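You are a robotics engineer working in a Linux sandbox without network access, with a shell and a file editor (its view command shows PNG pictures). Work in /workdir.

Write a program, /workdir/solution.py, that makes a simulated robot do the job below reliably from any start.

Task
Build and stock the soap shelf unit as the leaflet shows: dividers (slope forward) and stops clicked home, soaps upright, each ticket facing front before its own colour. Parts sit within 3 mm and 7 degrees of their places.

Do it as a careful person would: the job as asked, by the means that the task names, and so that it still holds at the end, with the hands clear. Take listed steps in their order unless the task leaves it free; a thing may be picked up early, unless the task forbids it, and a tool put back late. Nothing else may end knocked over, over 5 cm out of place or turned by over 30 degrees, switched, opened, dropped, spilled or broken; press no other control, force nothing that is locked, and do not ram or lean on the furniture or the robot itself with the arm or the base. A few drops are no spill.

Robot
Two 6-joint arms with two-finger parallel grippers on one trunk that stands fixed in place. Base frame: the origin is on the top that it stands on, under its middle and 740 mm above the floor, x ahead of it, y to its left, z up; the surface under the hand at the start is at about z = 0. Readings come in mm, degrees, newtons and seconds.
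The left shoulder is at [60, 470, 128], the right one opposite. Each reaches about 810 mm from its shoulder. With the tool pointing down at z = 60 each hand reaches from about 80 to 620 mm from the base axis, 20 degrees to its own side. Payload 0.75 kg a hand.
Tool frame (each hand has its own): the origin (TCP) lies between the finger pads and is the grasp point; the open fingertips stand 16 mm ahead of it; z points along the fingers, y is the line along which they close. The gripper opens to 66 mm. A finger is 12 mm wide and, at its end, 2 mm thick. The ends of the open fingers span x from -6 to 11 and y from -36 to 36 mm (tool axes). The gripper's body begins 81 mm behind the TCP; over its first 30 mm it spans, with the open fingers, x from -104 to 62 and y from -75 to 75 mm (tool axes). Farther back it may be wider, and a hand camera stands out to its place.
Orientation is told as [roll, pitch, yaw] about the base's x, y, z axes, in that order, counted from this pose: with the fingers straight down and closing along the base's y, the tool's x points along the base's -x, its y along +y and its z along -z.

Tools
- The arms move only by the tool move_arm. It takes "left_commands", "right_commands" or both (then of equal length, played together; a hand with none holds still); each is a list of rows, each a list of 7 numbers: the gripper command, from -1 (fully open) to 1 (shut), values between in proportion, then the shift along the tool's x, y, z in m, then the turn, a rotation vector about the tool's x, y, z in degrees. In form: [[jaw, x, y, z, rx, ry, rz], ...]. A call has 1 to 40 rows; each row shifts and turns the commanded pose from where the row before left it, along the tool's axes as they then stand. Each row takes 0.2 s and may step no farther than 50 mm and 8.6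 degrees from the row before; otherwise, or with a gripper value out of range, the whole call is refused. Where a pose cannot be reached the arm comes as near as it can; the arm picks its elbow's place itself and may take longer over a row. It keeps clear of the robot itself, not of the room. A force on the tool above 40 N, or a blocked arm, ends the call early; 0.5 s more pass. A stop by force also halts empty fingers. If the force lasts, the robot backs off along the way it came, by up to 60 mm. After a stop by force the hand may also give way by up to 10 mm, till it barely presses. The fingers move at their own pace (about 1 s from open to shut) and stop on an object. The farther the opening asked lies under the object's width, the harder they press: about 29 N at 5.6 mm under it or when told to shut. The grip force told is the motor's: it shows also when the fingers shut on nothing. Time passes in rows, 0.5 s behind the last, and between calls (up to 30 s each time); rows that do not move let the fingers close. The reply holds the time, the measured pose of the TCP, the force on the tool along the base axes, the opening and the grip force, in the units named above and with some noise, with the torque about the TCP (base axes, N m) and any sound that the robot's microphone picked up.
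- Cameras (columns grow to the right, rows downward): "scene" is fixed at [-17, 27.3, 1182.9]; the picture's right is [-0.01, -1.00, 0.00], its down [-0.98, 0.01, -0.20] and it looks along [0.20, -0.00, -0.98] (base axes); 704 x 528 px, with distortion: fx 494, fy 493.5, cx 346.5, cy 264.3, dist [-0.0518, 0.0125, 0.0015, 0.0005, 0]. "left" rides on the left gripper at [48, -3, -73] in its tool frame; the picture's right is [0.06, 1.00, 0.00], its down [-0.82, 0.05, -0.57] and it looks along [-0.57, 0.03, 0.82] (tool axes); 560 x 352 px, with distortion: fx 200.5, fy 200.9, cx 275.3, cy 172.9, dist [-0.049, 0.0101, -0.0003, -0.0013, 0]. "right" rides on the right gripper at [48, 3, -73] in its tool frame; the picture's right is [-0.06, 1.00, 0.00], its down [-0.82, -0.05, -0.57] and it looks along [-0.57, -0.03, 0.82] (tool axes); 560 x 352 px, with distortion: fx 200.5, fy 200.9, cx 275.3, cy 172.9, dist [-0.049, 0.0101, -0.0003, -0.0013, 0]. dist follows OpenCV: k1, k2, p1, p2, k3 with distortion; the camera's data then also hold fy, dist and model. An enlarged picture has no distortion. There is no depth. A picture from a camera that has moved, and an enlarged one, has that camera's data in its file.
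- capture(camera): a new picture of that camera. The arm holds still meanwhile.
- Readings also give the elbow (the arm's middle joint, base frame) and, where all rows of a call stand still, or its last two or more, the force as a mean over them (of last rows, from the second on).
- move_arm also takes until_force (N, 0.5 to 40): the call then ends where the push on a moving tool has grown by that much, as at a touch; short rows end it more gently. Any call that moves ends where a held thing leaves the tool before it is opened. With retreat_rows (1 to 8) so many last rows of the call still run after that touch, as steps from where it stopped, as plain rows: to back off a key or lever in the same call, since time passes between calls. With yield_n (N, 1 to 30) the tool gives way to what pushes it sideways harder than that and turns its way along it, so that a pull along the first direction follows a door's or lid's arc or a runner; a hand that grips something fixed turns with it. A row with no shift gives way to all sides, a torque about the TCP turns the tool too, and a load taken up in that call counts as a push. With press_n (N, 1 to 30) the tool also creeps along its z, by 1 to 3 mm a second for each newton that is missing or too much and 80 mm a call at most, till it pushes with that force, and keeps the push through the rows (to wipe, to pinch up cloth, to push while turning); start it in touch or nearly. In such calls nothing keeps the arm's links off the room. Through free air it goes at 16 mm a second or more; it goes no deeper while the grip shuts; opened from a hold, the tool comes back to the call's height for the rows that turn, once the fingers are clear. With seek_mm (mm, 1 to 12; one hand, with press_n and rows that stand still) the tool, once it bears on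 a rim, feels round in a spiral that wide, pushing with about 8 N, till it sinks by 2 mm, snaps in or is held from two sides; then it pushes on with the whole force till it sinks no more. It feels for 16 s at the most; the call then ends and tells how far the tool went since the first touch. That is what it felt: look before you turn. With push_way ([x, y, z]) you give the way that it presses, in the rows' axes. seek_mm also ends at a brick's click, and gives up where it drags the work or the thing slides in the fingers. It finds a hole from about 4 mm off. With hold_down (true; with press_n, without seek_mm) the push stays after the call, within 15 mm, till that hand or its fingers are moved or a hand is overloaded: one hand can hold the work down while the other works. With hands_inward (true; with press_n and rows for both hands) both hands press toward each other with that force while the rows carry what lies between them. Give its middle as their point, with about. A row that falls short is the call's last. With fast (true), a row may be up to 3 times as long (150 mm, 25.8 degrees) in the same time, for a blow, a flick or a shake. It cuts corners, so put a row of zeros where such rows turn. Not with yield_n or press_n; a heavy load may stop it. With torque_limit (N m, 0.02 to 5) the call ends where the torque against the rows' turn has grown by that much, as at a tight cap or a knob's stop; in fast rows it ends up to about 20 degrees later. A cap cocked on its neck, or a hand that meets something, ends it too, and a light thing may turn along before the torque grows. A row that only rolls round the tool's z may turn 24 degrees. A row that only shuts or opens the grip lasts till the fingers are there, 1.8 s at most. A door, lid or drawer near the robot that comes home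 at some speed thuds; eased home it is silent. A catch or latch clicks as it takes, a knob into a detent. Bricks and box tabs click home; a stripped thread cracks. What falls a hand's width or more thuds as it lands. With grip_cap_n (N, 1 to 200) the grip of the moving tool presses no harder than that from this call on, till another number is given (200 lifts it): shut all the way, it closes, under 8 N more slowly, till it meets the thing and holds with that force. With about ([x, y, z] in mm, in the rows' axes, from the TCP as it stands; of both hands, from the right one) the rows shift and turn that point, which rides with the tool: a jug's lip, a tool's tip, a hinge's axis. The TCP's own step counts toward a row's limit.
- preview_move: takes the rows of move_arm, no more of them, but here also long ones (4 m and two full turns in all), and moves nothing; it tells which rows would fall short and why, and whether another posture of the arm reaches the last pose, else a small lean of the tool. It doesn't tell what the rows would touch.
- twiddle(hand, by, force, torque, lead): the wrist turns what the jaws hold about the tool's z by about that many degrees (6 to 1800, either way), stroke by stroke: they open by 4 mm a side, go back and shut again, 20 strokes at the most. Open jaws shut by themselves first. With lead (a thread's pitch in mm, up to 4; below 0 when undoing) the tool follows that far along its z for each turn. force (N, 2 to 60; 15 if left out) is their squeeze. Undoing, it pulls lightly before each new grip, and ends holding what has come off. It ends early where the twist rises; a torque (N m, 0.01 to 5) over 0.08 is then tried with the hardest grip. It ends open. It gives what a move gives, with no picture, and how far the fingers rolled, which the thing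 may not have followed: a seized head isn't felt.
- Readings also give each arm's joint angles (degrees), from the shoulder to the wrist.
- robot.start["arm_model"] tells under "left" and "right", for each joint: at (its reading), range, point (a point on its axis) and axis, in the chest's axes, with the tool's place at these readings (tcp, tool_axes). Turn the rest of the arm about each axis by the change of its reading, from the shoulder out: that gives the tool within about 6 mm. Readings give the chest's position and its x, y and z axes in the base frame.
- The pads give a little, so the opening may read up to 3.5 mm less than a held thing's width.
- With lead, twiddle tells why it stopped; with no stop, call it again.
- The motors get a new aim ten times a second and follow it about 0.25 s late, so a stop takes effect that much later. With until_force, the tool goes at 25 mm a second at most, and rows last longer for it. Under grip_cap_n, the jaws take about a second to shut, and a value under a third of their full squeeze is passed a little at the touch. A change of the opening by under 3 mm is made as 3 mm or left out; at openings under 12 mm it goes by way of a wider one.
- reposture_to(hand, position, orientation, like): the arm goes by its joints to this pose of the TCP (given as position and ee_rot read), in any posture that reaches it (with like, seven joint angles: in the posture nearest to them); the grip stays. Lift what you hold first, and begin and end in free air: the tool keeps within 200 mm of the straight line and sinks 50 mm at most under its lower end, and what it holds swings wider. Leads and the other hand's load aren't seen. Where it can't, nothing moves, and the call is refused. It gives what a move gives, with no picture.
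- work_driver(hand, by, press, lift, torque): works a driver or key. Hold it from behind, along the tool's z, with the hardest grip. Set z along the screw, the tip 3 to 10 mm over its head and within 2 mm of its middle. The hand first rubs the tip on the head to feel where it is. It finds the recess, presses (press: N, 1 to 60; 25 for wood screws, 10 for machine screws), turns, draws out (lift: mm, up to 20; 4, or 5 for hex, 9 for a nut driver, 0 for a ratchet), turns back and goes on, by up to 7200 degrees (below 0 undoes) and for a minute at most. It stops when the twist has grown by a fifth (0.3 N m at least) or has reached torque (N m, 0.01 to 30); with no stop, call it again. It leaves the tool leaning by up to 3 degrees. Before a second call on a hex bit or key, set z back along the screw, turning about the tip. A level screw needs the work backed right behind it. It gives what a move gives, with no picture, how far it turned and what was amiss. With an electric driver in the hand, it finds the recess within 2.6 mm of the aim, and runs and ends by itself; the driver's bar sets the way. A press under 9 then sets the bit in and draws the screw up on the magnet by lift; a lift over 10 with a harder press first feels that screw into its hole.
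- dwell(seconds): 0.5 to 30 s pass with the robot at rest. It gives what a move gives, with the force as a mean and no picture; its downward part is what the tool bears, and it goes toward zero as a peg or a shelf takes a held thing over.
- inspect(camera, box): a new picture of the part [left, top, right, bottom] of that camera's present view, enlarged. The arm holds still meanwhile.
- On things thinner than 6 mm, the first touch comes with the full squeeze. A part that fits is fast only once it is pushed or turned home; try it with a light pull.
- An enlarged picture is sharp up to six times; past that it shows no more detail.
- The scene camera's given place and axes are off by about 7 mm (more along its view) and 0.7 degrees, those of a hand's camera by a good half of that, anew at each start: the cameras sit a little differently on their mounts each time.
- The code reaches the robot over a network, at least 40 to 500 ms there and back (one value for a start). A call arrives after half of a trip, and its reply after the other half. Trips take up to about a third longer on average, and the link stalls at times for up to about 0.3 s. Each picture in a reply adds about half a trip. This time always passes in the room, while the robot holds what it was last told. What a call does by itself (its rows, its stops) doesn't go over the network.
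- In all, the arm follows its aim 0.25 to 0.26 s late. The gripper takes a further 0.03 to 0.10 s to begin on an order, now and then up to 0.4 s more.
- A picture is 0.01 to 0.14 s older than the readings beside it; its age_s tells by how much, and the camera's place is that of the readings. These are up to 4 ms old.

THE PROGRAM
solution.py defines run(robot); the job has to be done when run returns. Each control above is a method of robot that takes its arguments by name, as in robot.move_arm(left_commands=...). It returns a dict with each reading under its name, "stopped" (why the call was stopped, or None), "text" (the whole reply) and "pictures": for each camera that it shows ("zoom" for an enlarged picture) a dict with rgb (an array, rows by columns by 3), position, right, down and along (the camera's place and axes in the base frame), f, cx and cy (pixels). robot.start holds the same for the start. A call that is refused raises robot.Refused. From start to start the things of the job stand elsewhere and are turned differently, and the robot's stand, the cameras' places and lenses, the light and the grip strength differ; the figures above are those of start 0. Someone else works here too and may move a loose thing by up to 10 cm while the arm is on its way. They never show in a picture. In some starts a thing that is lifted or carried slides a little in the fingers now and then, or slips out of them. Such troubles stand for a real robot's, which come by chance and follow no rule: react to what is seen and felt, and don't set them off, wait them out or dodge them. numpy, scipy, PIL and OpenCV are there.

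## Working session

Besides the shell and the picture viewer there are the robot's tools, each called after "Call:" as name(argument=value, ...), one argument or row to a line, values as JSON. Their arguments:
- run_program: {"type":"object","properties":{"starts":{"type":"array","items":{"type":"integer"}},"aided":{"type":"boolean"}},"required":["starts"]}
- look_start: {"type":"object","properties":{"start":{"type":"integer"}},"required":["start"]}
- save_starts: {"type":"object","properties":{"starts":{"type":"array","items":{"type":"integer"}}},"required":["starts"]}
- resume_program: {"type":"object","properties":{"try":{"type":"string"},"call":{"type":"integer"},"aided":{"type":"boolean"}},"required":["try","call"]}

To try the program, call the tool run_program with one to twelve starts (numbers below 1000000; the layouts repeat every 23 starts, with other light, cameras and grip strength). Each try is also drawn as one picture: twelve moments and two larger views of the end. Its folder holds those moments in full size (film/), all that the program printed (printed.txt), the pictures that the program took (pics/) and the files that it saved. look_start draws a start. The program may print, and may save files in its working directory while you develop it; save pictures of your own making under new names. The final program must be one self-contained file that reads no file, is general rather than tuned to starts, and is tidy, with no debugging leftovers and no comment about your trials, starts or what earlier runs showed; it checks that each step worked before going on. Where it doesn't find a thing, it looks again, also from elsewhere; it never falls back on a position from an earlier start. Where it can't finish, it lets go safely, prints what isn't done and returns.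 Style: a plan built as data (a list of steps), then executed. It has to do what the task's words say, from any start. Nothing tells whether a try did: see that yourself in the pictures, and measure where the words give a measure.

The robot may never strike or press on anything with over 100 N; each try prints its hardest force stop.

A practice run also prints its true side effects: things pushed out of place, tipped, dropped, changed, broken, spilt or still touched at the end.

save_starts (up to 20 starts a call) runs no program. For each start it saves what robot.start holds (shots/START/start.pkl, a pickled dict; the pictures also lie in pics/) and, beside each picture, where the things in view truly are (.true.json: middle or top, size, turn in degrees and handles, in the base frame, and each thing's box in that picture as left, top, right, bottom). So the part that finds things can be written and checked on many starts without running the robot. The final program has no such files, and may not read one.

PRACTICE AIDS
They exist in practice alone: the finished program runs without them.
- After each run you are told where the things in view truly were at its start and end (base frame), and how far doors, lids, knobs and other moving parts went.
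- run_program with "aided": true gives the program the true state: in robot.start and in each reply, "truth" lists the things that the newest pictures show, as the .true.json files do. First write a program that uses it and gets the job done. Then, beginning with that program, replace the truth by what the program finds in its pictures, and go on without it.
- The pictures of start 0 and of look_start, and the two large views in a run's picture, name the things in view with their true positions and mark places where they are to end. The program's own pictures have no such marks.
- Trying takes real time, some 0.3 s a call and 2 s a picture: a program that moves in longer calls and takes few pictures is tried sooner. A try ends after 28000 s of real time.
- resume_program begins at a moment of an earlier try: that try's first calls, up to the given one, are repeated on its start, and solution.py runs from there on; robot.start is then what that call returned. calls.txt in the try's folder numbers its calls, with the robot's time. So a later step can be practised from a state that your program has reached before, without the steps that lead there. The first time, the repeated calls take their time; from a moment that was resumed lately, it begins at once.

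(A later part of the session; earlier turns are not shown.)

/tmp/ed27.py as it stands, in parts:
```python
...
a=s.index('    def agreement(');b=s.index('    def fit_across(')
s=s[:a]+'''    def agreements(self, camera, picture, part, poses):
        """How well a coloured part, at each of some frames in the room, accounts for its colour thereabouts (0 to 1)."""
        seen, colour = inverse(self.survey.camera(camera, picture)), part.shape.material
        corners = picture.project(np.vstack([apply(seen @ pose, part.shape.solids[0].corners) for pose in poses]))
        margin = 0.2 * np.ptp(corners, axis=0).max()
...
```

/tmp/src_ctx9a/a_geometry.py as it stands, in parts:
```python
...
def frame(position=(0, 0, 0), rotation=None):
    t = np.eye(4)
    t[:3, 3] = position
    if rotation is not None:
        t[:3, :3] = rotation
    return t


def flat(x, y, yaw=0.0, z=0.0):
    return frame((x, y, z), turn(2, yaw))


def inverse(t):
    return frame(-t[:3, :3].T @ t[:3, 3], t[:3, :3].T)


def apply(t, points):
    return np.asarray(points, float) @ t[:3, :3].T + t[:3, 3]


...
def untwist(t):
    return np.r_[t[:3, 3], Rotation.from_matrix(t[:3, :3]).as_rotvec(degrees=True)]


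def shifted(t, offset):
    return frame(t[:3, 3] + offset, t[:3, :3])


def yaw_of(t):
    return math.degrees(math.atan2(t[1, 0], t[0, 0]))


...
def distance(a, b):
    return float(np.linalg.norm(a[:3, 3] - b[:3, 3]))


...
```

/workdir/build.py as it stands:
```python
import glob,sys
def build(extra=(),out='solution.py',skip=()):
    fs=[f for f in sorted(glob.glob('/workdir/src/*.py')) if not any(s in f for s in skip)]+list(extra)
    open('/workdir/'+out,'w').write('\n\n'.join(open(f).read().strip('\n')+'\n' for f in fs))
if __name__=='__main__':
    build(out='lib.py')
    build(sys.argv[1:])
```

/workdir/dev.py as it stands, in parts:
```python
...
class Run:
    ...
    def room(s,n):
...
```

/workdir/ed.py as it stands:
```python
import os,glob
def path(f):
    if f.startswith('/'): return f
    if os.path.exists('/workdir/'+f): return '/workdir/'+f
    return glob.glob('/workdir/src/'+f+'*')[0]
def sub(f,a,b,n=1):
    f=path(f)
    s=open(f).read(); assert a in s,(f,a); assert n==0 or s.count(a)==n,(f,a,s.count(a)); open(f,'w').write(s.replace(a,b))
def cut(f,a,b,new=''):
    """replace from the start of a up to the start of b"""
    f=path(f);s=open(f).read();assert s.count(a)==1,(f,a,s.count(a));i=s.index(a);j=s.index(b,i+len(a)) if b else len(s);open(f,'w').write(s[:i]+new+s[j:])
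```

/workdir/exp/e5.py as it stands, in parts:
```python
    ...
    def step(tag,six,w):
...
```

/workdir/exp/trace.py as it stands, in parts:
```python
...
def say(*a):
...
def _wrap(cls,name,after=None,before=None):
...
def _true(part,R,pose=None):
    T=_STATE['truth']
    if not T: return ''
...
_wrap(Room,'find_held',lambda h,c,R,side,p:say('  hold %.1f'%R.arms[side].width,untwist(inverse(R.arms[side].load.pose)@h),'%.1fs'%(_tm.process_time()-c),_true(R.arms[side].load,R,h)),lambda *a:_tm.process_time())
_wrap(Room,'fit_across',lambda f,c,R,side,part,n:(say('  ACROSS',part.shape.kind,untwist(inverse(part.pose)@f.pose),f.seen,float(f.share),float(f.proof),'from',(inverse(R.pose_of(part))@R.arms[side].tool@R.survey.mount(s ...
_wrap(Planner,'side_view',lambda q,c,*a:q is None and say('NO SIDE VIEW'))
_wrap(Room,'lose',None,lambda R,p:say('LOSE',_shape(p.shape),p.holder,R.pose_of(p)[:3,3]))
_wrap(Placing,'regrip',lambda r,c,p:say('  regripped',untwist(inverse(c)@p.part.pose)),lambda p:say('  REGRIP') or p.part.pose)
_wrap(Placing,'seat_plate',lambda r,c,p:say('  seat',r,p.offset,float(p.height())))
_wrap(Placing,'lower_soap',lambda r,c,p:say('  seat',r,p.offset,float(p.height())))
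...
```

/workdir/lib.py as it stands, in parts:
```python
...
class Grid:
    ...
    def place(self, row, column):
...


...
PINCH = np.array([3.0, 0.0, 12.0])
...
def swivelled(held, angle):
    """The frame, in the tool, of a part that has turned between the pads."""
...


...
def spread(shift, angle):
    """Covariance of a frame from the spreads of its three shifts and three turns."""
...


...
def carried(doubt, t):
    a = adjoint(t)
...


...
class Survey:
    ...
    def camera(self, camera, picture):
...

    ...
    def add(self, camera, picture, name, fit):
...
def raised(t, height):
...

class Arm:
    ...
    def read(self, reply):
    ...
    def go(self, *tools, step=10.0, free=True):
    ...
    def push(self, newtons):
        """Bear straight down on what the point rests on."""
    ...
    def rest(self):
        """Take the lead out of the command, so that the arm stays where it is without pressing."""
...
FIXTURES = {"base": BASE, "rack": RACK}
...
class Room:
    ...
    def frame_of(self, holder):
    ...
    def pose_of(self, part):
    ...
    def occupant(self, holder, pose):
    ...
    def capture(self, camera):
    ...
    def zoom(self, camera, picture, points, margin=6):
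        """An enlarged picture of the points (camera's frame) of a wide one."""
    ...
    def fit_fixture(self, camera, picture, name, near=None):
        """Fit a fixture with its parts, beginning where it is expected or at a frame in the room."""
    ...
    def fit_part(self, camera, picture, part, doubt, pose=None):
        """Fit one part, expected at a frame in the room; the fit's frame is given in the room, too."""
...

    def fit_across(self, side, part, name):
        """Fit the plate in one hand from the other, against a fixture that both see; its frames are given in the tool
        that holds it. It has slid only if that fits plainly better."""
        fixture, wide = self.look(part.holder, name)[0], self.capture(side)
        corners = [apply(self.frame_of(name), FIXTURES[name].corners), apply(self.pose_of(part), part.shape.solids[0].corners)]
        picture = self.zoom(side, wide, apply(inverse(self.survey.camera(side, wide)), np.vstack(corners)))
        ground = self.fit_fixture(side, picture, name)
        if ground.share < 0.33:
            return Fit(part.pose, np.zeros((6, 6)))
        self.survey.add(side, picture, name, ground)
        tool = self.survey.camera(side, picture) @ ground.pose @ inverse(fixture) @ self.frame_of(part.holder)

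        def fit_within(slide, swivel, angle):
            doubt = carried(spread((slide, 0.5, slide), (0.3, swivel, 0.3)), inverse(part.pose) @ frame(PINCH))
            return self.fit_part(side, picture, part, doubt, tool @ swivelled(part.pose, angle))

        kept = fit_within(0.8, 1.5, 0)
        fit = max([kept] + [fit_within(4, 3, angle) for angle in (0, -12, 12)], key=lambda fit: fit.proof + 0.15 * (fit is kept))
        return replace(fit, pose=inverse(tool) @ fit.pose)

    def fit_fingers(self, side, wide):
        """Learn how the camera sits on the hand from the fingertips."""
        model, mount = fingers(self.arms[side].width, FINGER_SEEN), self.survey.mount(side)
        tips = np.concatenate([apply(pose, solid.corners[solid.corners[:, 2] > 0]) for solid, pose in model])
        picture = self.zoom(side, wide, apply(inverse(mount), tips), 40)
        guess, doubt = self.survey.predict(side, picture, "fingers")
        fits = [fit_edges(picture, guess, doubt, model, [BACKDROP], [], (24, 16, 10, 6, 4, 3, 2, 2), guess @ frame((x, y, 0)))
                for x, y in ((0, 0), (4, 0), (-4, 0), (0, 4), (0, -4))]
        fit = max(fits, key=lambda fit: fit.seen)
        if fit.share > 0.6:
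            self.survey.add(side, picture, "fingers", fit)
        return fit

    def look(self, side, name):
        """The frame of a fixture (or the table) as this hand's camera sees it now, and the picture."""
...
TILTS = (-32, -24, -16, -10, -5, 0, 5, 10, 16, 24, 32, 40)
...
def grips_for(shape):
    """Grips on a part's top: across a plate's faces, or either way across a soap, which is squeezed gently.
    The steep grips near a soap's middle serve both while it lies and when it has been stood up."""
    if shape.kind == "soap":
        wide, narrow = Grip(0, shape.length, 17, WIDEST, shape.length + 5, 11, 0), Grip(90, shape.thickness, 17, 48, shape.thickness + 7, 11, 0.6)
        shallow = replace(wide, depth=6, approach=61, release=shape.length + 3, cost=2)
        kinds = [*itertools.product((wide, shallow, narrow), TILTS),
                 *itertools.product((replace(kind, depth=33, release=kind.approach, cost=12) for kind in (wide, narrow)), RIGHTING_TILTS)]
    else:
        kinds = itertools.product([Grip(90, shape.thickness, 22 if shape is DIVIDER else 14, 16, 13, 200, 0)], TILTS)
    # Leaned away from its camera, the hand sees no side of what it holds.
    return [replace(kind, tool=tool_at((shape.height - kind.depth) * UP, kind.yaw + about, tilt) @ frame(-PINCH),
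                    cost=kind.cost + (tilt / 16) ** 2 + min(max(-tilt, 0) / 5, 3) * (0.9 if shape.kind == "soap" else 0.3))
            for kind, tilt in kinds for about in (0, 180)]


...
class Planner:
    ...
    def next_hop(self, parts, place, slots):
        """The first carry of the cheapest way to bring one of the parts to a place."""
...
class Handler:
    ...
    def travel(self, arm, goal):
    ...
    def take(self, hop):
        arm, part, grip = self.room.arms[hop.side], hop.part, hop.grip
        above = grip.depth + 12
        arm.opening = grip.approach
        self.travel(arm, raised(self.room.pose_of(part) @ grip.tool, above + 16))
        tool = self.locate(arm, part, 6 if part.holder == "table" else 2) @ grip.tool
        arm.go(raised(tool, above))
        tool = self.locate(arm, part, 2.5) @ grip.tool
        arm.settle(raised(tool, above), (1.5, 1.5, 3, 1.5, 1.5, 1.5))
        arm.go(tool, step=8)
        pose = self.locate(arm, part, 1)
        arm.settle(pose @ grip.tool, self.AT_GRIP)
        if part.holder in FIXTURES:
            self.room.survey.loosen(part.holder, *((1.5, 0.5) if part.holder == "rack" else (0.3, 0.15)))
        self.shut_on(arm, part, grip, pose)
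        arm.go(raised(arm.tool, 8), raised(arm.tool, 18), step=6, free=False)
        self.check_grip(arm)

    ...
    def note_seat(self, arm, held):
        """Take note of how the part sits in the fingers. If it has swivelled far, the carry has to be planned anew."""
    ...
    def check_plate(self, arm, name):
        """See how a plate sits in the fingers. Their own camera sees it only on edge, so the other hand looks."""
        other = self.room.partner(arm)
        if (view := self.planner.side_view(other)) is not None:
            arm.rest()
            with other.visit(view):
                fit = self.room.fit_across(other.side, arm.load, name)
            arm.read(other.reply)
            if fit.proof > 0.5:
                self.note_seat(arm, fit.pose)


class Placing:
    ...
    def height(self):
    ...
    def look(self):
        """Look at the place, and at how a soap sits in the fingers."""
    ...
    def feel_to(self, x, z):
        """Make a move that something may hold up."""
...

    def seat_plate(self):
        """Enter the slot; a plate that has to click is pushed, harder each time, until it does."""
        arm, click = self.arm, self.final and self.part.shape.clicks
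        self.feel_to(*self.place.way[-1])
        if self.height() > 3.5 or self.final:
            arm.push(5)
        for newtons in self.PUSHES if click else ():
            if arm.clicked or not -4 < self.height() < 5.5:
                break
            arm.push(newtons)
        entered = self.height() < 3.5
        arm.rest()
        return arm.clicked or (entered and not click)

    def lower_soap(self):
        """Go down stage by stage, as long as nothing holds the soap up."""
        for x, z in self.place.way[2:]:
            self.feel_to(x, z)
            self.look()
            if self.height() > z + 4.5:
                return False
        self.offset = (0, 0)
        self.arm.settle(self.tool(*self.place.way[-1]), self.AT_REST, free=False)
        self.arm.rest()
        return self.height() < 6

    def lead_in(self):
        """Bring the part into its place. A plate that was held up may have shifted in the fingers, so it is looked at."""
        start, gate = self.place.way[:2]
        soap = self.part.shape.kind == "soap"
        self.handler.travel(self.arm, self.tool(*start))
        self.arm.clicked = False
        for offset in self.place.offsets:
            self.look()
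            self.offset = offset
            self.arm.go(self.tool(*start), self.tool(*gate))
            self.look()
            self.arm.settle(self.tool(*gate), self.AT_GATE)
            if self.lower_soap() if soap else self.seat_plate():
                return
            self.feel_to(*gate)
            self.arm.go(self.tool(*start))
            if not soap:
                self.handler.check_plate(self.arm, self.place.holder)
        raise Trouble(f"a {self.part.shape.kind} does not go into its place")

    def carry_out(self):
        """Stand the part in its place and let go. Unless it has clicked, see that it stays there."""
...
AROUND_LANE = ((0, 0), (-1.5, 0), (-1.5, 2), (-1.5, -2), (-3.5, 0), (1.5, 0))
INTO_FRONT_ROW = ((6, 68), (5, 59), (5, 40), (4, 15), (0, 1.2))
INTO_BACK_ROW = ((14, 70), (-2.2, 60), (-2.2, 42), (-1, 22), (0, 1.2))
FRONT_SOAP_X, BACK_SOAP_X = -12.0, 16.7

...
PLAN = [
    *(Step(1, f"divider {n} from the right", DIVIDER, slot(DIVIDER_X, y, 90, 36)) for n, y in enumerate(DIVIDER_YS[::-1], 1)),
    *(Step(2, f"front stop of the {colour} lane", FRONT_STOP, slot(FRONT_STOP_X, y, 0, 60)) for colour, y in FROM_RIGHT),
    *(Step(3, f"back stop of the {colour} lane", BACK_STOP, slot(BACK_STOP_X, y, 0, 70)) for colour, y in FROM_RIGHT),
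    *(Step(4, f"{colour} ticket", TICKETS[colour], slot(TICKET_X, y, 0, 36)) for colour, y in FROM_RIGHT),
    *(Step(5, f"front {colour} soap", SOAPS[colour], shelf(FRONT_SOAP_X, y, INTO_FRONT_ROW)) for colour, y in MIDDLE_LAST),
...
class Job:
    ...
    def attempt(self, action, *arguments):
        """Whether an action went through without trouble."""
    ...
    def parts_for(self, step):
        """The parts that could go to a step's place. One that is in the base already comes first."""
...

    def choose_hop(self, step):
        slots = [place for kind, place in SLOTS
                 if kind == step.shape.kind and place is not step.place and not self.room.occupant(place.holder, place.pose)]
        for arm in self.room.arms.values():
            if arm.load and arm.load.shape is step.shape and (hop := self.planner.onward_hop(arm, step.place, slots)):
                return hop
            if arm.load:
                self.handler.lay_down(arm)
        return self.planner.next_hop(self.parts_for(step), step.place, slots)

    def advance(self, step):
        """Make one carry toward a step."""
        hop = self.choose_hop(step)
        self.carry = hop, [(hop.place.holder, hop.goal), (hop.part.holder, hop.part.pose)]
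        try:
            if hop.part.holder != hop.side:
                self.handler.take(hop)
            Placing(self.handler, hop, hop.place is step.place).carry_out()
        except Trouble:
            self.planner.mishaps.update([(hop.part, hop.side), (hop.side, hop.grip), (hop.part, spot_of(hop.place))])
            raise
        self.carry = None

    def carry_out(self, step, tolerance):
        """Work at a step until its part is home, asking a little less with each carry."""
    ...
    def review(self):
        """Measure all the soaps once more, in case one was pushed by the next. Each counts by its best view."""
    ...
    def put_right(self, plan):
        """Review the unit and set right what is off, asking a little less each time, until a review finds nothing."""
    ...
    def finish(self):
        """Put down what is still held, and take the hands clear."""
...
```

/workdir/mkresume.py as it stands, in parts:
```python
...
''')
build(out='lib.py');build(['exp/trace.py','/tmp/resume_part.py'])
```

```bash
cd /workdir; grep -vE "  fit |   side" runs/027_start63/log.txt | cut -c1-330
```

```text
   0   529 TRIAL (0, 0)
   2   531   go [-1.9 -0.2  0.1  0.1 -0.1  0.1]
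   4   532   settle 1 [-2.5  0.1  0.6  0.2  0.   0. ] -> [ 0.2  0.4  0.5  0.2 -0.6 -0.1]
   5   534   go [ 0.6 -0.5 -1.1 -0.1  0.2 -0.3]
   6   535   push 5 [ 1.3  0.6  2.1 -0.1  0.1  0.2] [4.2 3.7 4.6]
   7   535 before 1.15 [ 0.9  0.1 -0.9  0.2 -0.1 -0.2]
   8   538   go [-1.2 -1.7  1.3  0.1 -0.1 -0.6]
   9   540   go [-1.6 -1.8  1.7  0.1 -0.2 -0.1]
  10   543   travel [ 0.2  0.7 -0.9  0.2  0.   0.1]
  16   550   ACROSS back stop [ 1.  -2.2  0.3 -2.1 -0.4  0.2] 72 0.68 0.66 from [-161.  175.  131.] 
  17   558 TRIAL (3, 0)
  19   560   go [-1.1  0.7 -1.8 -0.1 -0.1  0.1]
  21   562   settle 1 [-1.6  0.5 -1.4  0.1  0.   0. ] -> [-0.5  0.3  1.   0.  -0.5 -0.1]
  22   564   go [-3.1 -3.  -5.9 -0.8  0.   0.3]
  23   565   push 5 [-0.1  0.1  0.1  0.  -0.1  0.1] [-2.8 -4.9 10.5]
  24   565 before 8.44 [-6.7 -3.2 -8.6 -0.7 -0.1  0.4]
  25   579   !! stopped in row 2 (right hand): it sank and bears again, or is held from two sides; the commanded pose is now the measured one None []
  25   579 SEEK False 14.00 stopped in row 2 (right hand): it sank and bears again, or is held from two sides; the commanded pose is now the measured one ['the right tool went since the first touch: [-7.0, 0.9, -8.1]', 'stopped in row 2 (right hand): it sank and bears again, or is held from two sides; the commanded pose is now t
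  25   579 moved [-7.7  1.  -7.5]
  26   579 after [-0.1 -2.  -0.5  1.2  0.3  0.5]
  27   582   go [ 0.6  0.7  4.8  0.4 -0.3  0.2]
  28   584   go [ 1.5  0.5  3.5  0.3 -0.2 -0.3]
  31   597   travel [1.1 0.4 0.7 0.1 0.3 0.2]
  37   604   ACROSS back stop [ 1.  -2.8  0.6 -2.8 -0.4  0.2] 43 0.40 0.46 from [-157.  180.  139.] 
  38   612 TRIAL (0, 3)
  40   614   go [-0.7  0.2 -3.   0.3  0.1 -0.1]
  42   616   settle 1 [-0.9  0.1 -2.5  0.3  0.2 -0.1] -> [ 0.5  0.3 -0.7  0.5 -0.1 -0.2]
  43   618   go [0.7 1.2 0.6 0.2 0.2 0. ]
  44   619   push 5 [ 0.9  0.3  1.  -0.1  0.   0. ] [1.1 2.3 9.8]
  45   619 before 0.61 [ 0.3 -1.6 -0.3  0.2  0.  -0.2]
  46   622   go [-0.2 -0.2  2.   0.  -0.1 -0.5]
  47   624   go [-0.2 -0.3  1.6  0.   0.  -0.4]
  48   627   travel [ 0.2  1.4  1.1  0.1 -0.2  0.1]
  54   634   ACROSS back stop [ 1.  -2.5  0.7 -2.9 -0.5  0. ] 70 0.67 0.54 from [-156.  179.  139.] 
  55   642 TRIAL (-3, 0)
  57   644   go [ 0.7  0.4 -2.1 -0.2 -0.1  0. ]
  58   644   settle 0 [ 0.6  0.  -1.6 -0.2  0.  -0.1] -> [ 0.6  0.  -1.6 -0.2  0.  -0.1]
  59   647   go [-1.9 -1.7 -0.8 -0.4  0.3  0.1]
  60   648   push 5 [1.7 0.4 2.5 0.  0.1 0. ] [5.1 3.7 9.3]
  61   648 before 0.40 [ 0.8 -1.6 -0.3 -0.1  0.1  0.1]
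  62   651   go [ 0.7 -1.2  1.9  0.1 -0.2 -0.5]
  63   653   go [-0.8 -1.2  2.4  0.   0.1 -0.4]
  64   655   travel [ 0.7 -1.6  0.1 -0.4  0.  -0.3]
  70   663   ACROSS back stop [ 1.2 -3.5  0.7 -3.4 -0.5  0.3] 73 0.75 0.69 from [-158.  179.  134.] 
  71   670 TRIAL (0, -3)
  73   673   go [ 0.3 -0.6  0.3  0.  -0.2 -0.1]
  74   673   settle 0 [-0.3 -0.6  0.6  0.1 -0.1 -0.1] -> [-0.3 -0.6  0.6  0.1 -0.1 -0.1]
  75   675   go [-1.2 -2.9 -4.8 -0.5  0.2  0.2]
  76   677   push 5 [-0.2  0.4  0.3 -0.1 -0.1  0. ] [-4.  -3.6  7.8]
  77   677 before 7.17 [-1.4 -0.2 -7.  -0.4  0.1  0.1]
  78   692   !! stopped in row 2 (right hand): it sank and bears again, or is held from two sides; the commanded pose is now the measured one None []
  78   692 SEEK False 15.40 stopped in row 2 (right hand): it sank and bears again, or is held from two sides; the commanded pose is now the measured one ['the right tool went since the first touch: [1.0, 5.6, -6.1]', 'stopped in row 2 (right hand): it sank and bears again, or is held from two sides; the commanded pose is now th
  78   692 moved [ 0.3  5.2 -6. ]
  79   692 after [-1.4 -5.3 -0.9  0.1 -0.8 -0.2]
  80   695   go [ 1.5  1.   2.8  0.3 -0.3  0. ]
  81   697   go [ 0.2 -0.2  5.6  0.3 -0.1 -0.1]
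  84   709   travel [-0.8  0.2 -3.3 -0.1  0.2 -0.3]
  90   717   ACROSS back stop [  1.1 -14.6   3.8 -18.5  -0.6   0.2] 59 0.62 0.70 from [-157.  180.  129.] 
  91   724 TRIAL (2.5, 2.5)
  93   727   go [0.5 1.  0.2 0.  0.  0.1]
  94   727   settle 0 [0.1 0.2 0.8 0.1 0.1 0. ] -> [0.1 0.2 0.8 0.1 0.1 0. ]
  95   729   go [ 2.3  0.8 -0.4 -0.2 -0.2  0. ]
  96   731   push 5 [-0.2  0.5  0.2  0.  -0.1  0.2] [ 6.3  6.9 13. ]
  97   731 before 2.77 [-0.2 -2.4 -2.7 -0.2 -0.4  0.1]
  98   733   go [ 0.7  0.3  3.2  0.3 -0.2  0.1]
  99   735   go [-0.4 -0.9  3.3  0.2 -0.1 -0.1]
 100   738   travel [0.9 0.9 1.6 0.1 0.  0.2]
 106   745   ACROSS back stop [  1.4 -15.    3.8 -19.1  -0.7   0.2] 66 0.64 0.71 from [-154.  178.  134.] 
 107   753 TRIAL (-2.5, -2.5)
 109   756   go [ -3.2 -12.6 -20.3  -3.1   1.4   0.4]
 120   769   settle 10 [ -3.8 -13.5 -19.5  -3.    1.5   0.3] -> [ 3.7 -8.4 -8.7 -1.4 -0.7  0.2]
 121   771   !! stopped in row 6 (right hand): the force on the tool passed its limit at 43 N (the readings are from after the stop); the commanded pose is now the measured one pop []
 121   771 TROUBLE go the right arm was stopped: stopped in row 6 (right hand): the force on the tool passed its limit at 43 N (the readings are from after the stop); the commanded pose is now the measured one
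 122   772   !! None snap []
 122   772   push 5 [-0.1  0.4  0.1 -0.1 -0.1  0.4] [ 7.9 14.9 17.9]
 123   772 before 26.75 [  4.5  -9.3 -26.7  -3.   -0.8   0. ]
 124   780   !! stopped in row 2 (right hand): it sank and bears again, or is held from two sides; the commanded pose is now the measured one pop []
 124   780 SEEK False 8.00 stopped in row 2 (right hand): it sank and bears again, or is held from two sides; the commanded pose is now the measured one ['the right tool went since the first touch: [0.5, -4.6, -5.4]', 'heard: pop', 'stops so far: 1, the hardest at 43 N', 'stopped in row 2 (right hand): it sank and bears again, o
 124   780 moved [-0.3 -4.7 -5.3]
 125   780 after [  5.7  -4.6 -21.1  -1.9  -2.6   0. ]
 126   783   go [ 1.4  0.6  4.8  0.6 -0.5  0.1]
 127   785   go [ 0.3  2.9  4.2  0.6 -0.4  0.3]
 130   797   travel [-0.8  0.9 -1.4  0.   0.3  0. ]
 136   805   ACROSS back stop [0. 0. 0. 0. 0. 0.] 0 0.00 0.00 from [-156.  173.  135.] 
 137   812 END real 307 cpu 12
```

View /workdir/runs/027_start63/film.png

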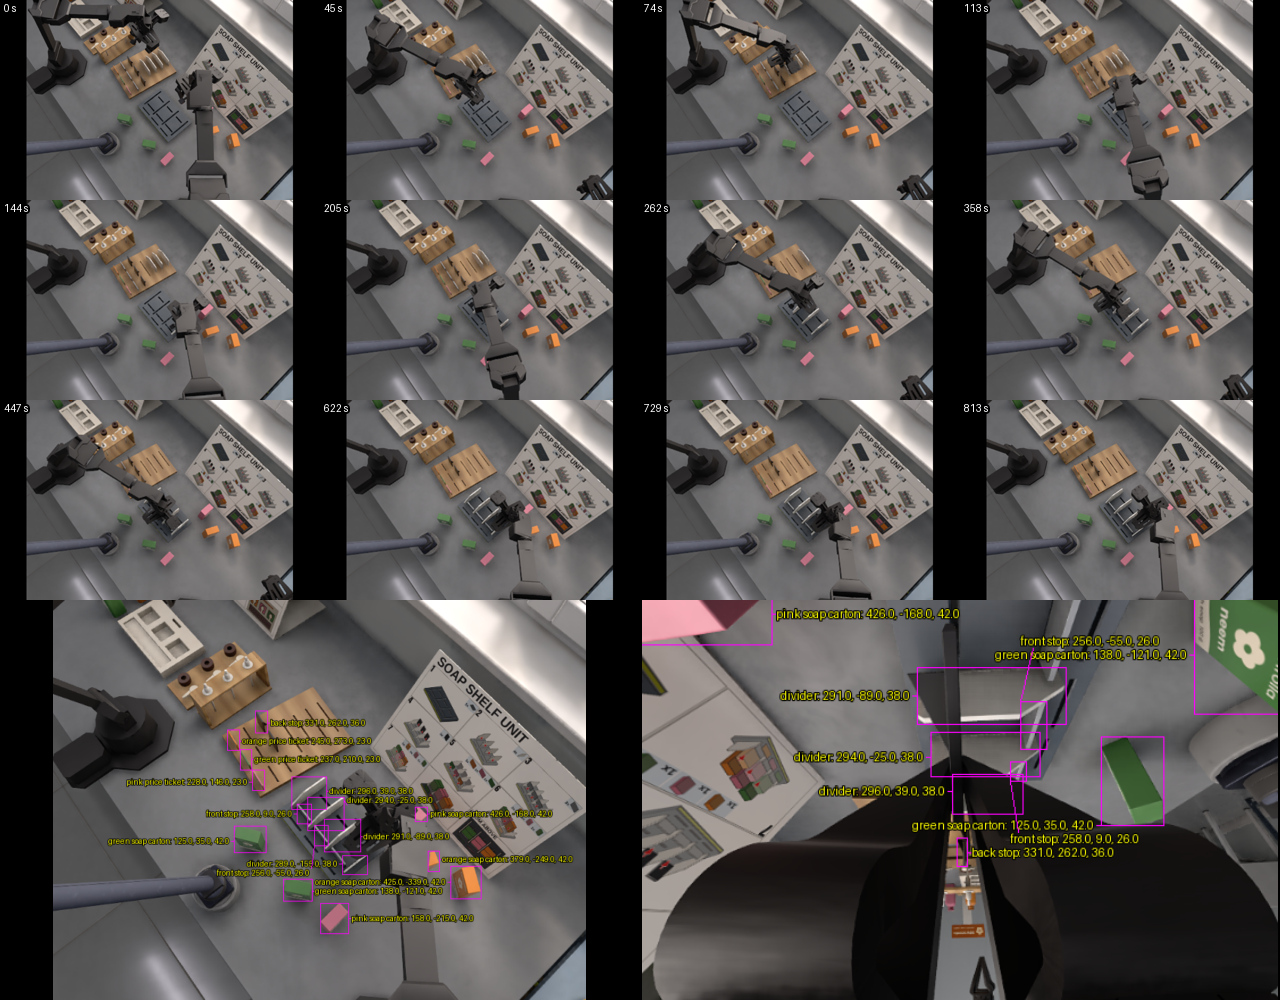

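```bash
cd /workdir
python3 - <<'EOF'
from ed import *
cut('h_room','    def fit_across(self, side, part, name):','    def fit_fingers(','''    def find_across(self, side, part, name):
        """The frame in the tool at which the other hand sees a held plate, against a fixture that both hands see.
        Such a view is rough, so only a plain slide or swivel counts."""
        fixture, wide = self.look(part.holder, name)[0], self.capture(side)
        corners = [apply(self.frame_of(name), FIXTURES[name].corners), apply(self.pose_of(part), part.shape.solids[0].corners)]
        picture = self.zoom(side, wide, apply(inverse(self.survey.camera(side, wide)), np.vstack(corners)))
        ground = self.fit_fixture(side, picture, name)
        if ground.share < 0.33:
            return part.pose
        self.survey.add(side, picture, name, ground)
        tool = self.survey.camera(side, picture) @ ground.pose @ inverse(fixture) @ self.frame_of(part.holder)
        pinch = inverse(part.pose) @ frame(PINCH)

        def fit_within(slide, swivel, angle):
            doubt = carried(spread((slide, 0.5, slide), (0.3, swivel, 0.3)), pinch)
            return self.fit_part(side, picture, part, doubt, tool @ swivelled(part.pose, angle))

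        kept = fit_within(0.8, 1.5, 0)
        fit = max([kept] + [fit_within(4, 3, angle) for angle in (0, -12, 12, -24, 24)], key=lambda fit: fit.proof + 0.15 * (fit is kept))
        x, _, z, _, angle, _ = untwist(inverse(tool @ frame(PINCH)) @ fit.pose @ pinch)
        plain = fit.proof > 0.5 and (math.hypot(x, z) > 2.5 or abs(angle) > 4.5)
        return shifted(swivelled(part.pose, angle), (x, 0, z)) if plain else part.pose

''')
sub('j_handling','''                fit = self.room.fit_across(other.side, arm.load, name)
            arm.read(other.reply)
            if fit.proof > 0.5:
                self.note_seat(arm, fit.pose)
''','''                held = self.room.find_across(other.side, arm.load, name)
            arm.read(other.reply)
            self.note_seat(arm, held)
''')
cut('j_handling','    def seat_plate(self):','    def lower_soap(self):','''    def seat_plate(self):
        """Enter the slot; a plate that has to click is pushed, harder each time, until it does.
        The arm gives under load, so it takes a look to tell the slot from its rim."""
        arm, click = self.arm, self.final and self.part.shape.clicks
        self.feel_to(*self.place.way[-1])
        if self.height() > 3.5 or self.final:
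            arm.push(5)
        if not arm.clicked:
            self.look()
        entered = self.height() < 5.5
        for newtons in self.PUSHES if click and entered else ():
            if arm.clicked or self.height() < -4:
                break
            arm.push(newtons)
        arm.rest()
        return arm.clicked or (entered and not click)

''')
sub('j_handling','''        arm.go(raised(arm.tool, 8), raised(arm.tool, 18), step=6, free=False)
''','''        arm.go(raised(arm.tool, min(18, hop.place.way[0][1])), step=5, free=False)
''')
sub('j_handling','''        self.handler.travel(self.arm, self.tool(*start))
        self.arm.clicked = False
''','''        if distance(self.arm.tool, self.tool(*start)) > 15:
            self.handler.travel(self.arm, self.tool(*start))
        self.arm.clicked = False
''')
sub('i_planning','''        kinds = [*itertools.product((wide, shallow, narrow), TILTS),
''','''        kinds = [*itertools.product((wide, shallow, replace(shallow, depth=4, approach=59, cost=8), narrow), TILTS),
''')
sub('k_job','''INTO_FRONT_ROW = ((6, 68), (5, 59), (5, 40), (4, 15), (0, 1.2))
INTO_BACK_ROW = ((14, 70), (-2.2, 60), (-2.2, 42), (-1, 22), (0, 1.2))
''','''INTO_FRONT_ROW = ((6, 68), (5, 59), (5, 40), (4, 15), (-0.5, 1.2))
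INTO_BACK_ROW = ((14, 70), (-1.7, 60), (-1.7, 42), (0, 28), (0, 1.2))
WITHIN_LANE = ((0, 7), (0, 7), (0, 1.2))
''')
sub('k_job','''        return self.planner.next_hop(self.parts_for(step), step.place, slots)
''','''        return self.planner.next_hop(self.parts_for(step), self.place_for(step), slots)
''')
sub('k_job','''    def choose_hop(self, step):
''','''    def place_for(self, step):
        """A step's place. A soap that stands there already, a little off, need not leave its lane to be set right."""
        part = self.room.occupant(step.place.holder, step.place.pose)
        if part is None or part.shape.kind != "soap":
            return step.place
        return replace(step.place, way=WITHIN_LANE, offsets=((0, 0),), rests=(flat(0, 0, 180 * round(yaw_of(part.pose) / 180)),))

    def choose_hop(self, step):
''')
sub('k_job','hop.place is step.place).carry_out()','hop.place.pose is step.place.pose).carry_out()')
cut('exp/trace.py',"_wrap(Room,'fit_across'","_wrap(Planner,'side_view'","""_wrap(Room,'find_across',lambda h,c,R,side,part,n:(say('  ACROSS',part.shape.kind,untwist(inverse(part.pose)@h),_true(part,R,h)),_STATE['log'][-1][3].update(across=1,parked={s:a.parked for s,a in R.arms.items()})))
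""")
sub('exp/trace.py',"_wrap(Placing,'seat_plate',","_wrap(Placing,'look',lambda r,c,p:p.part.shape.kind!='soap' and p.height()<14 and say('  height',float(c),'->',float(p.height())),lambda p:p.height())\n_wrap(Placing,'seat_plate',")
EOF
sed -n 45,56p src/a_geometry.py; sed -n 73,76p src/a_geometry.py; cat exp/go_on.py; grep -nE "REVIEW|TROUBLE|STEP" runs/026_start69/log.txt | sed -n '/REVIEW/,$p' | head -5 | cut -c1-200; awk '$1>=560 && $1<=700' runs/026_start69/log.txt | grep -B8 -m1 REVIEW | cut -c1-120
```

```text
def twist(six):
    """Frame from a shift and a rotation vector."""
    return frame(six[:3], cv2.Rodrigues(np.radians(np.asarray(six[3:], float)))[0])


def untwist(t):
    return np.r_[t[:3, 3], Rotation.from_matrix(t[:3, :3]).as_rotvec(degrees=True)]


def shifted(t, offset):
    return frame(t[:3, 3] + offset, t[:3, :3])
def distance(a, b):
    return float(np.linalg.norm(a[:3, 3] - b[:3, 3]))


def body(job):
    try:
        for step in PLAN[7:10]:
            job.carry_out(step, job.AIMED)
    except Trouble as t: say('STOP',t)
    job.finish()
659: 552   833 REVIEW [('fo', -0.1, 3.1), ('fg', -0.1, 0.4), ('fp', -0.1, -0.8), ('bo', 0.0, -0.4), ('bg', -0.6, 0.5), ('bp', 0.1, -0.9)]
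660: 552   833 STEP front orange soap
662: 554   838 TROUBLE next_hop no hand reaches both the part and its place
668: 560   838 TROUBLE next_hop no hand reaches both the part and its place
674: 566   838 TROUBLE next_hop no hand reaches both the part and its place
```

```bash
cd /workdir; cat > exp/nudge1.py <<'EOF'
def body(job):
    job.put_right(PLAN)
    say('FORCED')
    for step in PLAN[-6:]:
        job.attempt(job.advance,step)
    job.review()
    job.finish()
EOF
python3 mkresume.py 026_start69 552 exp/nudge1.py
```

```text
(no output)
```

Call:
resume_program(
  try="026_start69",
  call=552,
  aided=true,
)

```text
start 69: the program ran to its end; ended at 1137 s after 213 calls; force stops 0; side effects: none; picture: runs/028_start69/film.png
truly, at the start (base frame, mm): green price ticket middle [132.0, 97.0, 23.0], turned -87.0 degrees; green soap carton middle [265.0, -370.0, 42.0], turned 88.0 degrees; green soap carton middle [381.0, -375.0, 42.0], turned 115.0 degrees; pink price ticket middle [136.0, 33.0, 23.0], turned -87.0 degrees; pink soap carton middle [181.0, -407.0, 42.0], turned -68.0 degrees; pink soap carton middle [413.0, -188.0, 42.0], turned -95.0 degrees; orange price ticket middle [129.0, 161.0, 23.0], turned -87.0 degrees; orange soap carton middle [292.0, -462.0, 42.0], turned 179.0 degrees; orange soap carton middle [404.0, -503.0, 42.0], turned 58.0 degrees; divider middle [262.0, 104.0, 35.0], turned -177.0 degrees; divider middle [298.0, 106.0, 35.0], turned -177.0 degrees; divider middle [334.0, 108.0, 35.0], turned -177.0 degrees; divider middle [370.0, 110.0, 35.0], turned -177.0 degrees; front stop middle [169.0, 163.0, 23.0], turned -87.0 degrees; back stop middle [216.0, 166.0, 36.0], turned -87.0 degrees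; front stop middle [172.0, 99.0, 23.0], turned -87.0 degrees
truly, at the end (base frame, mm): green price ticket middle [226.0, -86.0, 26.0], turned -90.0 degrees; green soap carton middle [299.0, -86.0, 60.0], turned 90.0 degrees; green soap carton middle [271.0, -86.0, 60.0], turned 90.0 degrees; pink price ticket middle [226.0, -150.0, 26.0], turned -90.0 degrees; pink soap carton middle [299.0, -150.0, 60.0], turned -90.0 degrees; pink soap carton middle [271.0, -149.0, 60.0], turned -90.0 degrees; orange price ticket middle [226.0, -214.0, 26.0], turned -90.0 degrees; orange soap carton middle [299.0, -213.0, 60.0], turned -90.0 degrees; orange soap carton middle [271.0, -214.0, 60.0], turned 90.0 degrees; divider middle [292.0, -246.0, 38.0], turned -90.0 degrees; divider middle [292.0, -182.0, 38.0], turned -90.0 degrees; divider middle [292.0, -118.0, 38.0], turned -90.0 degrees; divider middle [292.0, -54.0, 38.0], turned -90.0 degrees; front stop middle [255.0, -86.0, 26.0], turned -90.0 degrees; back stop middle [323.0, -86.0, 39.0], turned -90.0 degrees; front stop middle [255.0, -150.0, 26.0], turned -90.0 degrees
```

```bash
cd /workdir; grep -E "REVIEW|HOP|put |seat |TROUBLE|FORCED|held|hold|jaw|END" runs/028_start69/log.txt | cut -c1-170 | awk '!/hold/ || NR<16'
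```

```text
   4   839 REVIEW [('fo', -0.0, 2.9), ('fg', -0.2, 0.4), ('fp', -0.1, -1.1), ('bo', -0.0, -0.4), ('bg', -0.7, 0.2), ('bp', 0.1, -1.1)]
   6   844 HOP right base [-12.  -61.1] -> base [-12. -64.] 54/4/-0 yaw 180 38.57
  25   871   jaw 0 53.70 9.50 [ 0.  -1.2  2.   0.5 -0.1 -0.1]
  26   872   held [ 1.8  0.  -6.7  0.  -0.7  0. ]
  27   872   hold 53.7 [-0.3 -1.7  1.1 -0.8  0.1  0.3] 3.0s true-believed [ 4.9 -2.1 -0.3] yaw 90.0 tilt 2
  29   877   hold 53.7 [-1.9  0.4 -0.2  0.   1.2 -0.2] 0.2s true-believed [ 3.7 -1.2 -0.1] yaw 90.0 tilt 2
  38   887   hold 53.9 [-0.1 -0.4  0.6 -0.2  0.1 -0.2] 0.1s true-believed [ 2.7 -1.3  0.4] yaw 90.0 tilt 0
  42   892   seat True (0, 0) -0.43
  43   893   jaw 57 56.70 0.00 [0.4 0.8 0.2 0.1 0.  0.1]
  45   894   put [  2.2  -0.2   0.    0.    0.  180. ]
  47   899 HOP right base [ -9.8 -64.2] -> base [-12. -64.] 54/4/-0 yaw 180 12.15
  58   917   jaw 0 53.70 9.10 [0.  0.1 0.1 0.  0.  0. ]
  59   918   held [-0.2  0.   1.4  0.   0.5  0. ]
  60   918   hold 53.7 [ 0.1 -0.7 -0.2 -0.3 -0.1  0.1] 0.2s true-believed [ 2.9 -1.3  0.1] yaw 90.0 tilt 0
  62   920   hold 53.7 [-0.2 -0.3 -0.1 -0.3  0.1 -0.3] 0.2s true-believed [ 2.5 -1.5  0.2] yaw 90.0 tilt 0
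  67   926   seat True (0, 0) 0.28
  68   927   jaw 57 56.70 0.10 [ 0.   0.  -0.1  0.   0.   0. ]
  70   929   put [  -0.2   -0.8    0.     0.     0.  -179.7]
  70   929 STEP END front orange soap
  74   935 REVIEW [('fo', -0.2, -0.7), ('fg', -0.3, 0.3), ('fp', -0.0, -0.9), ('bo', 0.8, -0.3), ('bg', -0.7, 0.4), ('bp', -0.1, -1.0)]
  74   935 FORCED
  76   940 HOP right base [-12.2 -64.7] -> base [-12. -64.] 54/6/-0 yaw 180 8.50
  86   957   jaw 0 53.70 10.10 [0. 0. 0. 0. 0. 0.]
  87   958   held [ 0.   0.   0.7  0.  -0.1  0. ]
  93   964   seat True (0, 0) -0.18
  94   965   jaw 57 56.70 0.00 [-0.2 -0.2  0.   0.2 -0.1  0.1]
  96   966   put [   0.    -0.2    0.     0.     0.  -179.6]
  98   971 HOP right base [-12.3  64.3] -> base [-12.  64.] 54/6/-0 yaw 0 5.28
 107   986   jaw 0 53.70 9.60 [ 0.1  0.4 -0.1 -0.1 -0.3  0.1]
 108   988   held [0.9 0.  1.  0.  0.3 0. ]
 115   995   seat True (0, 0) -0.27
 116   996   jaw 57 56.70 0.00 [ 0.  -0.1 -0.1 -0.1  0.   0. ]
 118   998   put [ 0.7 -0.2  0.   0.   0.  -0.3]
 120  1003 HOP right base [-12.   -0.9] -> base [-12.   0.] 54/4/-0 yaw 0 11.39
 129  1019   jaw 0 53.70 9.50 [ 0.2  0.7 -0.4 -0.1 -0.1  0. ]
 130  1020   held [-0.3  0.   0.3  0.   0.1  0. ]
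 136  1026   seat True (0, 0) 0.84
 137  1027   jaw 57 56.70 0.00 [ 0.1  0.3 -0.3  0.1 -0.2  0. ]
 139  1029   put [-0.3  0.7  0.   0.   0.  -0.3]
 141  1034 HOP right base [ 17.5 -64.3] -> base [ 16.7 -64. ] 54/4/-0 yaw 180 12.14
 151  1050   jaw 0 53.70 9.20 [ 0.6  0.3 -0.3  0.1 -0.1  0. ]
 152  1052   held [-1.   0.   0.3  0.   0.6  0. ]
 158  1057   seat True (0, 0) 0.36
 159  1058   jaw 57 56.70 0.20 [-0.2 -0.2 -0.1  0.1 -0.1  0. ]
 161  1060   put [  -0.9    1.1    0.     0.     0.  -179.6]
 163  1065 HOP right base [16.  64.4] -> base [16.7 64. ] 54/6/-0 yaw 0 5.05
 173  1081   jaw 0 53.70 10.00 [ 0.2  0.  -0.1  0.1 -0.1  0.1]
 174  1082   held [-0.1  0.   0.9  0.   0.5  0. ]
 181  1088   seat True (0, 0) -0.48
 182  1090   jaw 57 56.70 0.00 [ 0.2  0.1 -0.1 -0.1  0.   0. ]
 184  1091   put [-0.1 -0.3  0.   0.   0.  -0.2]
 186  1097 HOP right base [16.6 -1. ] -> base [16.7  0. ] 54/4/-0 yaw 0 14.61
 197  1115   jaw 0 53.70 9.00 [-0.7 -0.3 -0.4  0.  -0.1 -0.1]
 198  1116   held [-0.8  0.  -0.4  0.  -0.5  0. ]
 205  1123   seat True (0, 0) 0.16
 206  1124   jaw 57 56.70 0.10 [ 0.2 -0.2 -0.2  0.1  0.1  0. ]
 208  1125   put [-0.6 -0.2  0.   0.   0.   0.2]
 212  1131 REVIEW [('fo', 0.0, -0.1), ('fg', 0.5, -0.3), ('fp', -0.3, 0.6), ('bo', -0.8, 0.9), ('bg', -0.1, -0.3), ('bp', -0.5, -0.2)]
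 213  1137 END real 382 cpu 52
```

View /workdir/runs/028_start69/film.png

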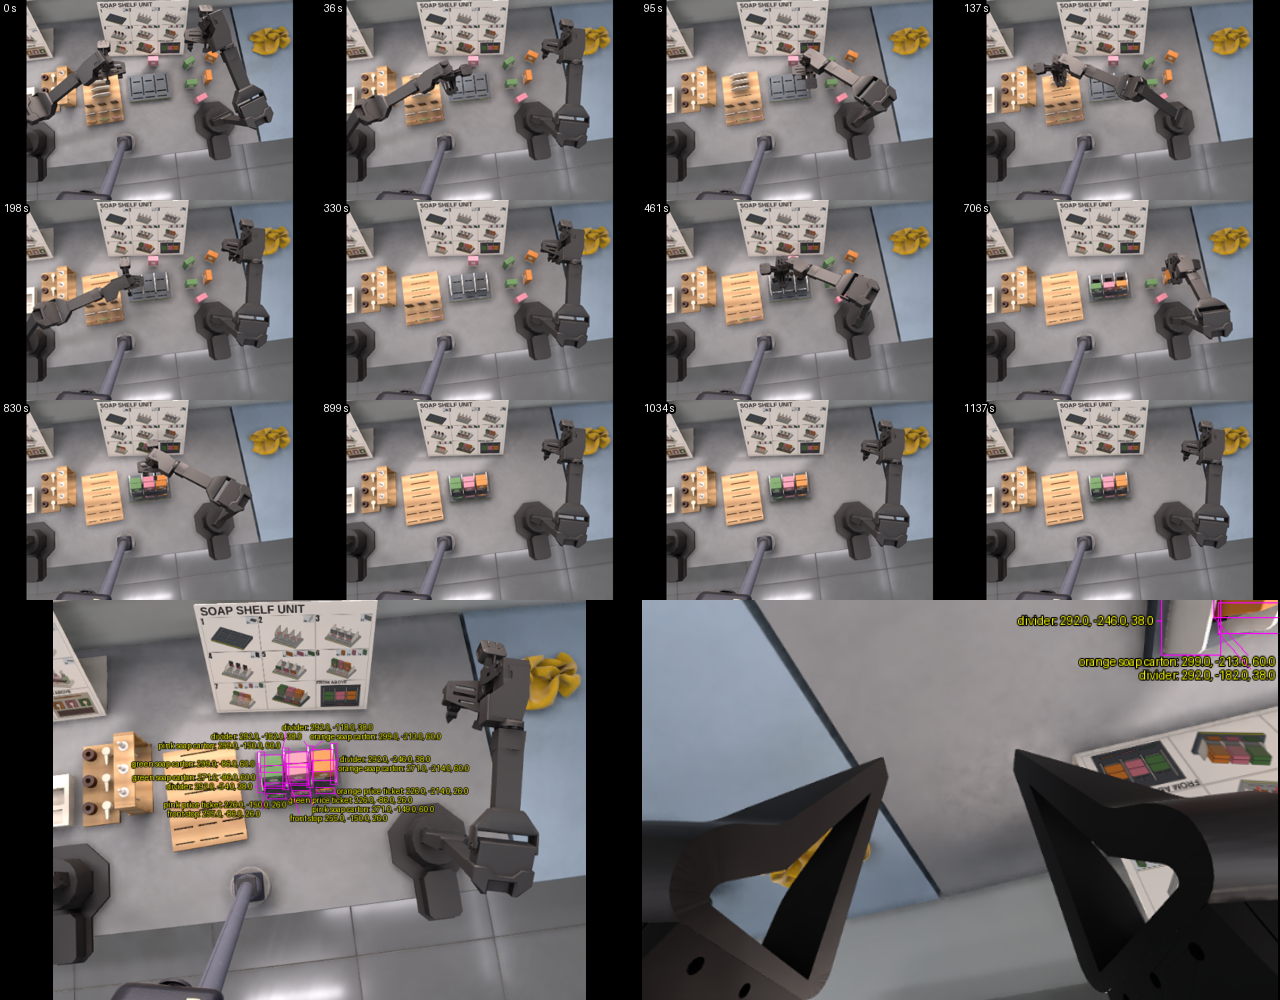

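```bash
cd /workdir; awk '$1>=6 && $1<=45' runs/028_start69/log.txt | cut -c1-170
```

```text
   6   844 soaps []
   6   844 HOP right base [-12.  -61.1] -> base [-12. -64.] 54/4/-0 yaw 180 38.57
   7   851   travel [-0.5 -1.5  2.7 -0.1  0.1  0.2]
   8   851   fit right base [ 0.1 -0.1  0.1 -0.1  0.   0. ] 1494 0.77
   8   851   part soap [0.1 0.1 0.2 0.  0.  0. ] 174 0.96 0.86 true-believed [ 3.4 -1.2  0. ] yaw 90.0 tilt 0
   9   853   go [-0.3 -1.2 -1.  -0.2  0.3  0.2]
  10   853   fit right base [-0.2  0.   0.1 -0.1  0.1  0. ] 1380 0.69
  10   853   part soap [ 0.1  0.   0.   0.  -0.1  0.1] 188 0.98 0.94 true-believed [ 3.5 -1.1  0. ] yaw 90.0 tilt 0
  10   853   settle 0 [-0.4 -1.1 -1.2 -0.2  0.4  0.4] -> [-0.4 -1.1 -1.2 -0.2  0.4  0.4]
  11   856   go [-1.3 -1.6 -7.3 -0.5  0.7 -0.2]
  12   856   fit right base [-0.2 -0.2 -0.2 -0.1  0.2  0. ] 1374 0.74
  12   856   part soap [ 0.   0.  -0.2  0.   0.   0.1] 191 0.97 0.94 true-believed [ 3.6 -1.1  0. ] yaw 90.0 tilt 0
  22   867   settle 10 [-1.2 -1.8 -7.7 -0.5  0.7 -0.1] -> [-1.  -1.7 -7.5 -0.7  0.8  0.1]
  25   871   jaw 0 53.70 9.50 [ 0.  -1.2  2.   0.5 -0.1 -0.1]
  26   872   go [ 3.3  3.9  5.5  0.9 -0.7  0. ]
  26   872   held [ 1.8  0.  -6.7  0.  -0.7  0. ]
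  27   872   fit right base [ 0.  -0.1 -0.1 -0.1  0.2  0. ] 1074 0.63
  27   872   hold 53.7 [-0.3 -1.7  1.1 -0.8  0.1  0.3] 3.0s true-believed [ 4.9 -2.1 -0.3] yaw 90.0 tilt 2
  28   877   go [ 3.   1.7  4.9  0.5 -0.6 -0.1]
  29   877   fit right base [-0.1 -0.3  0.  -0.1  0.2  0. ] 1055 0.64
  29   877   hold 53.7 [-1.9  0.4 -0.2  0.   1.2 -0.2] 0.2s true-believed [ 3.7 -1.2 -0.1] yaw 90.0 tilt 2
  36   886   settle 7 [1.  2.2 5.1 0.5 0.7 0.2] -> [ 0.2  1.4  1.5 -0.2 -0.1 -0.1]
  37   887   go [-1.7  2.8  2.3  0.4  0.1 -0.1]
  38   887   fit right base [ 0.   0.   0.2 -0.2  0.2  0. ] 1023 0.65
  38   887   hold 53.9 [-0.1 -0.4  0.6 -0.2  0.1 -0.2] 0.1s true-believed [ 2.7 -1.3  0.4] yaw 90.0 tilt 0
  41   891   settle 3 [-1.5  3.1  1.9  0.3  0.1  0.3] -> [-0.5  0.8  1.6  0.2  0.5  0.1]
  42   892   seat True (0, 0) -0.43
  43   893   jaw 57 56.70 0.00 [0.4 0.8 0.2 0.1 0.  0.1]
  44   894   go [ 0.7  0.5  2.8  0.5 -0.4 -0.1]
  45   894   fit right base [-0.3 -0.1  0.  -0.1  0.1  0. ] 1314 0.65
  45   894   part soap [-2.2  0.2  0.3  0.   0.   0. ] 188 0.96 0.94 true-believed [ 5.5 -1.1  0. ] yaw 90.0 tilt 0
  45   894   put [  2.2  -0.2   0.    0.    0.  180. ]
```

```bash
cd /workdir; python3 build.py exp/trace.py; rm -rf /tmp/src_run29; cp -r src /tmp/src_run29; python3 -c "import ast;ast.parse(open('solution.py').read())"
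```

```text
(no output)
```

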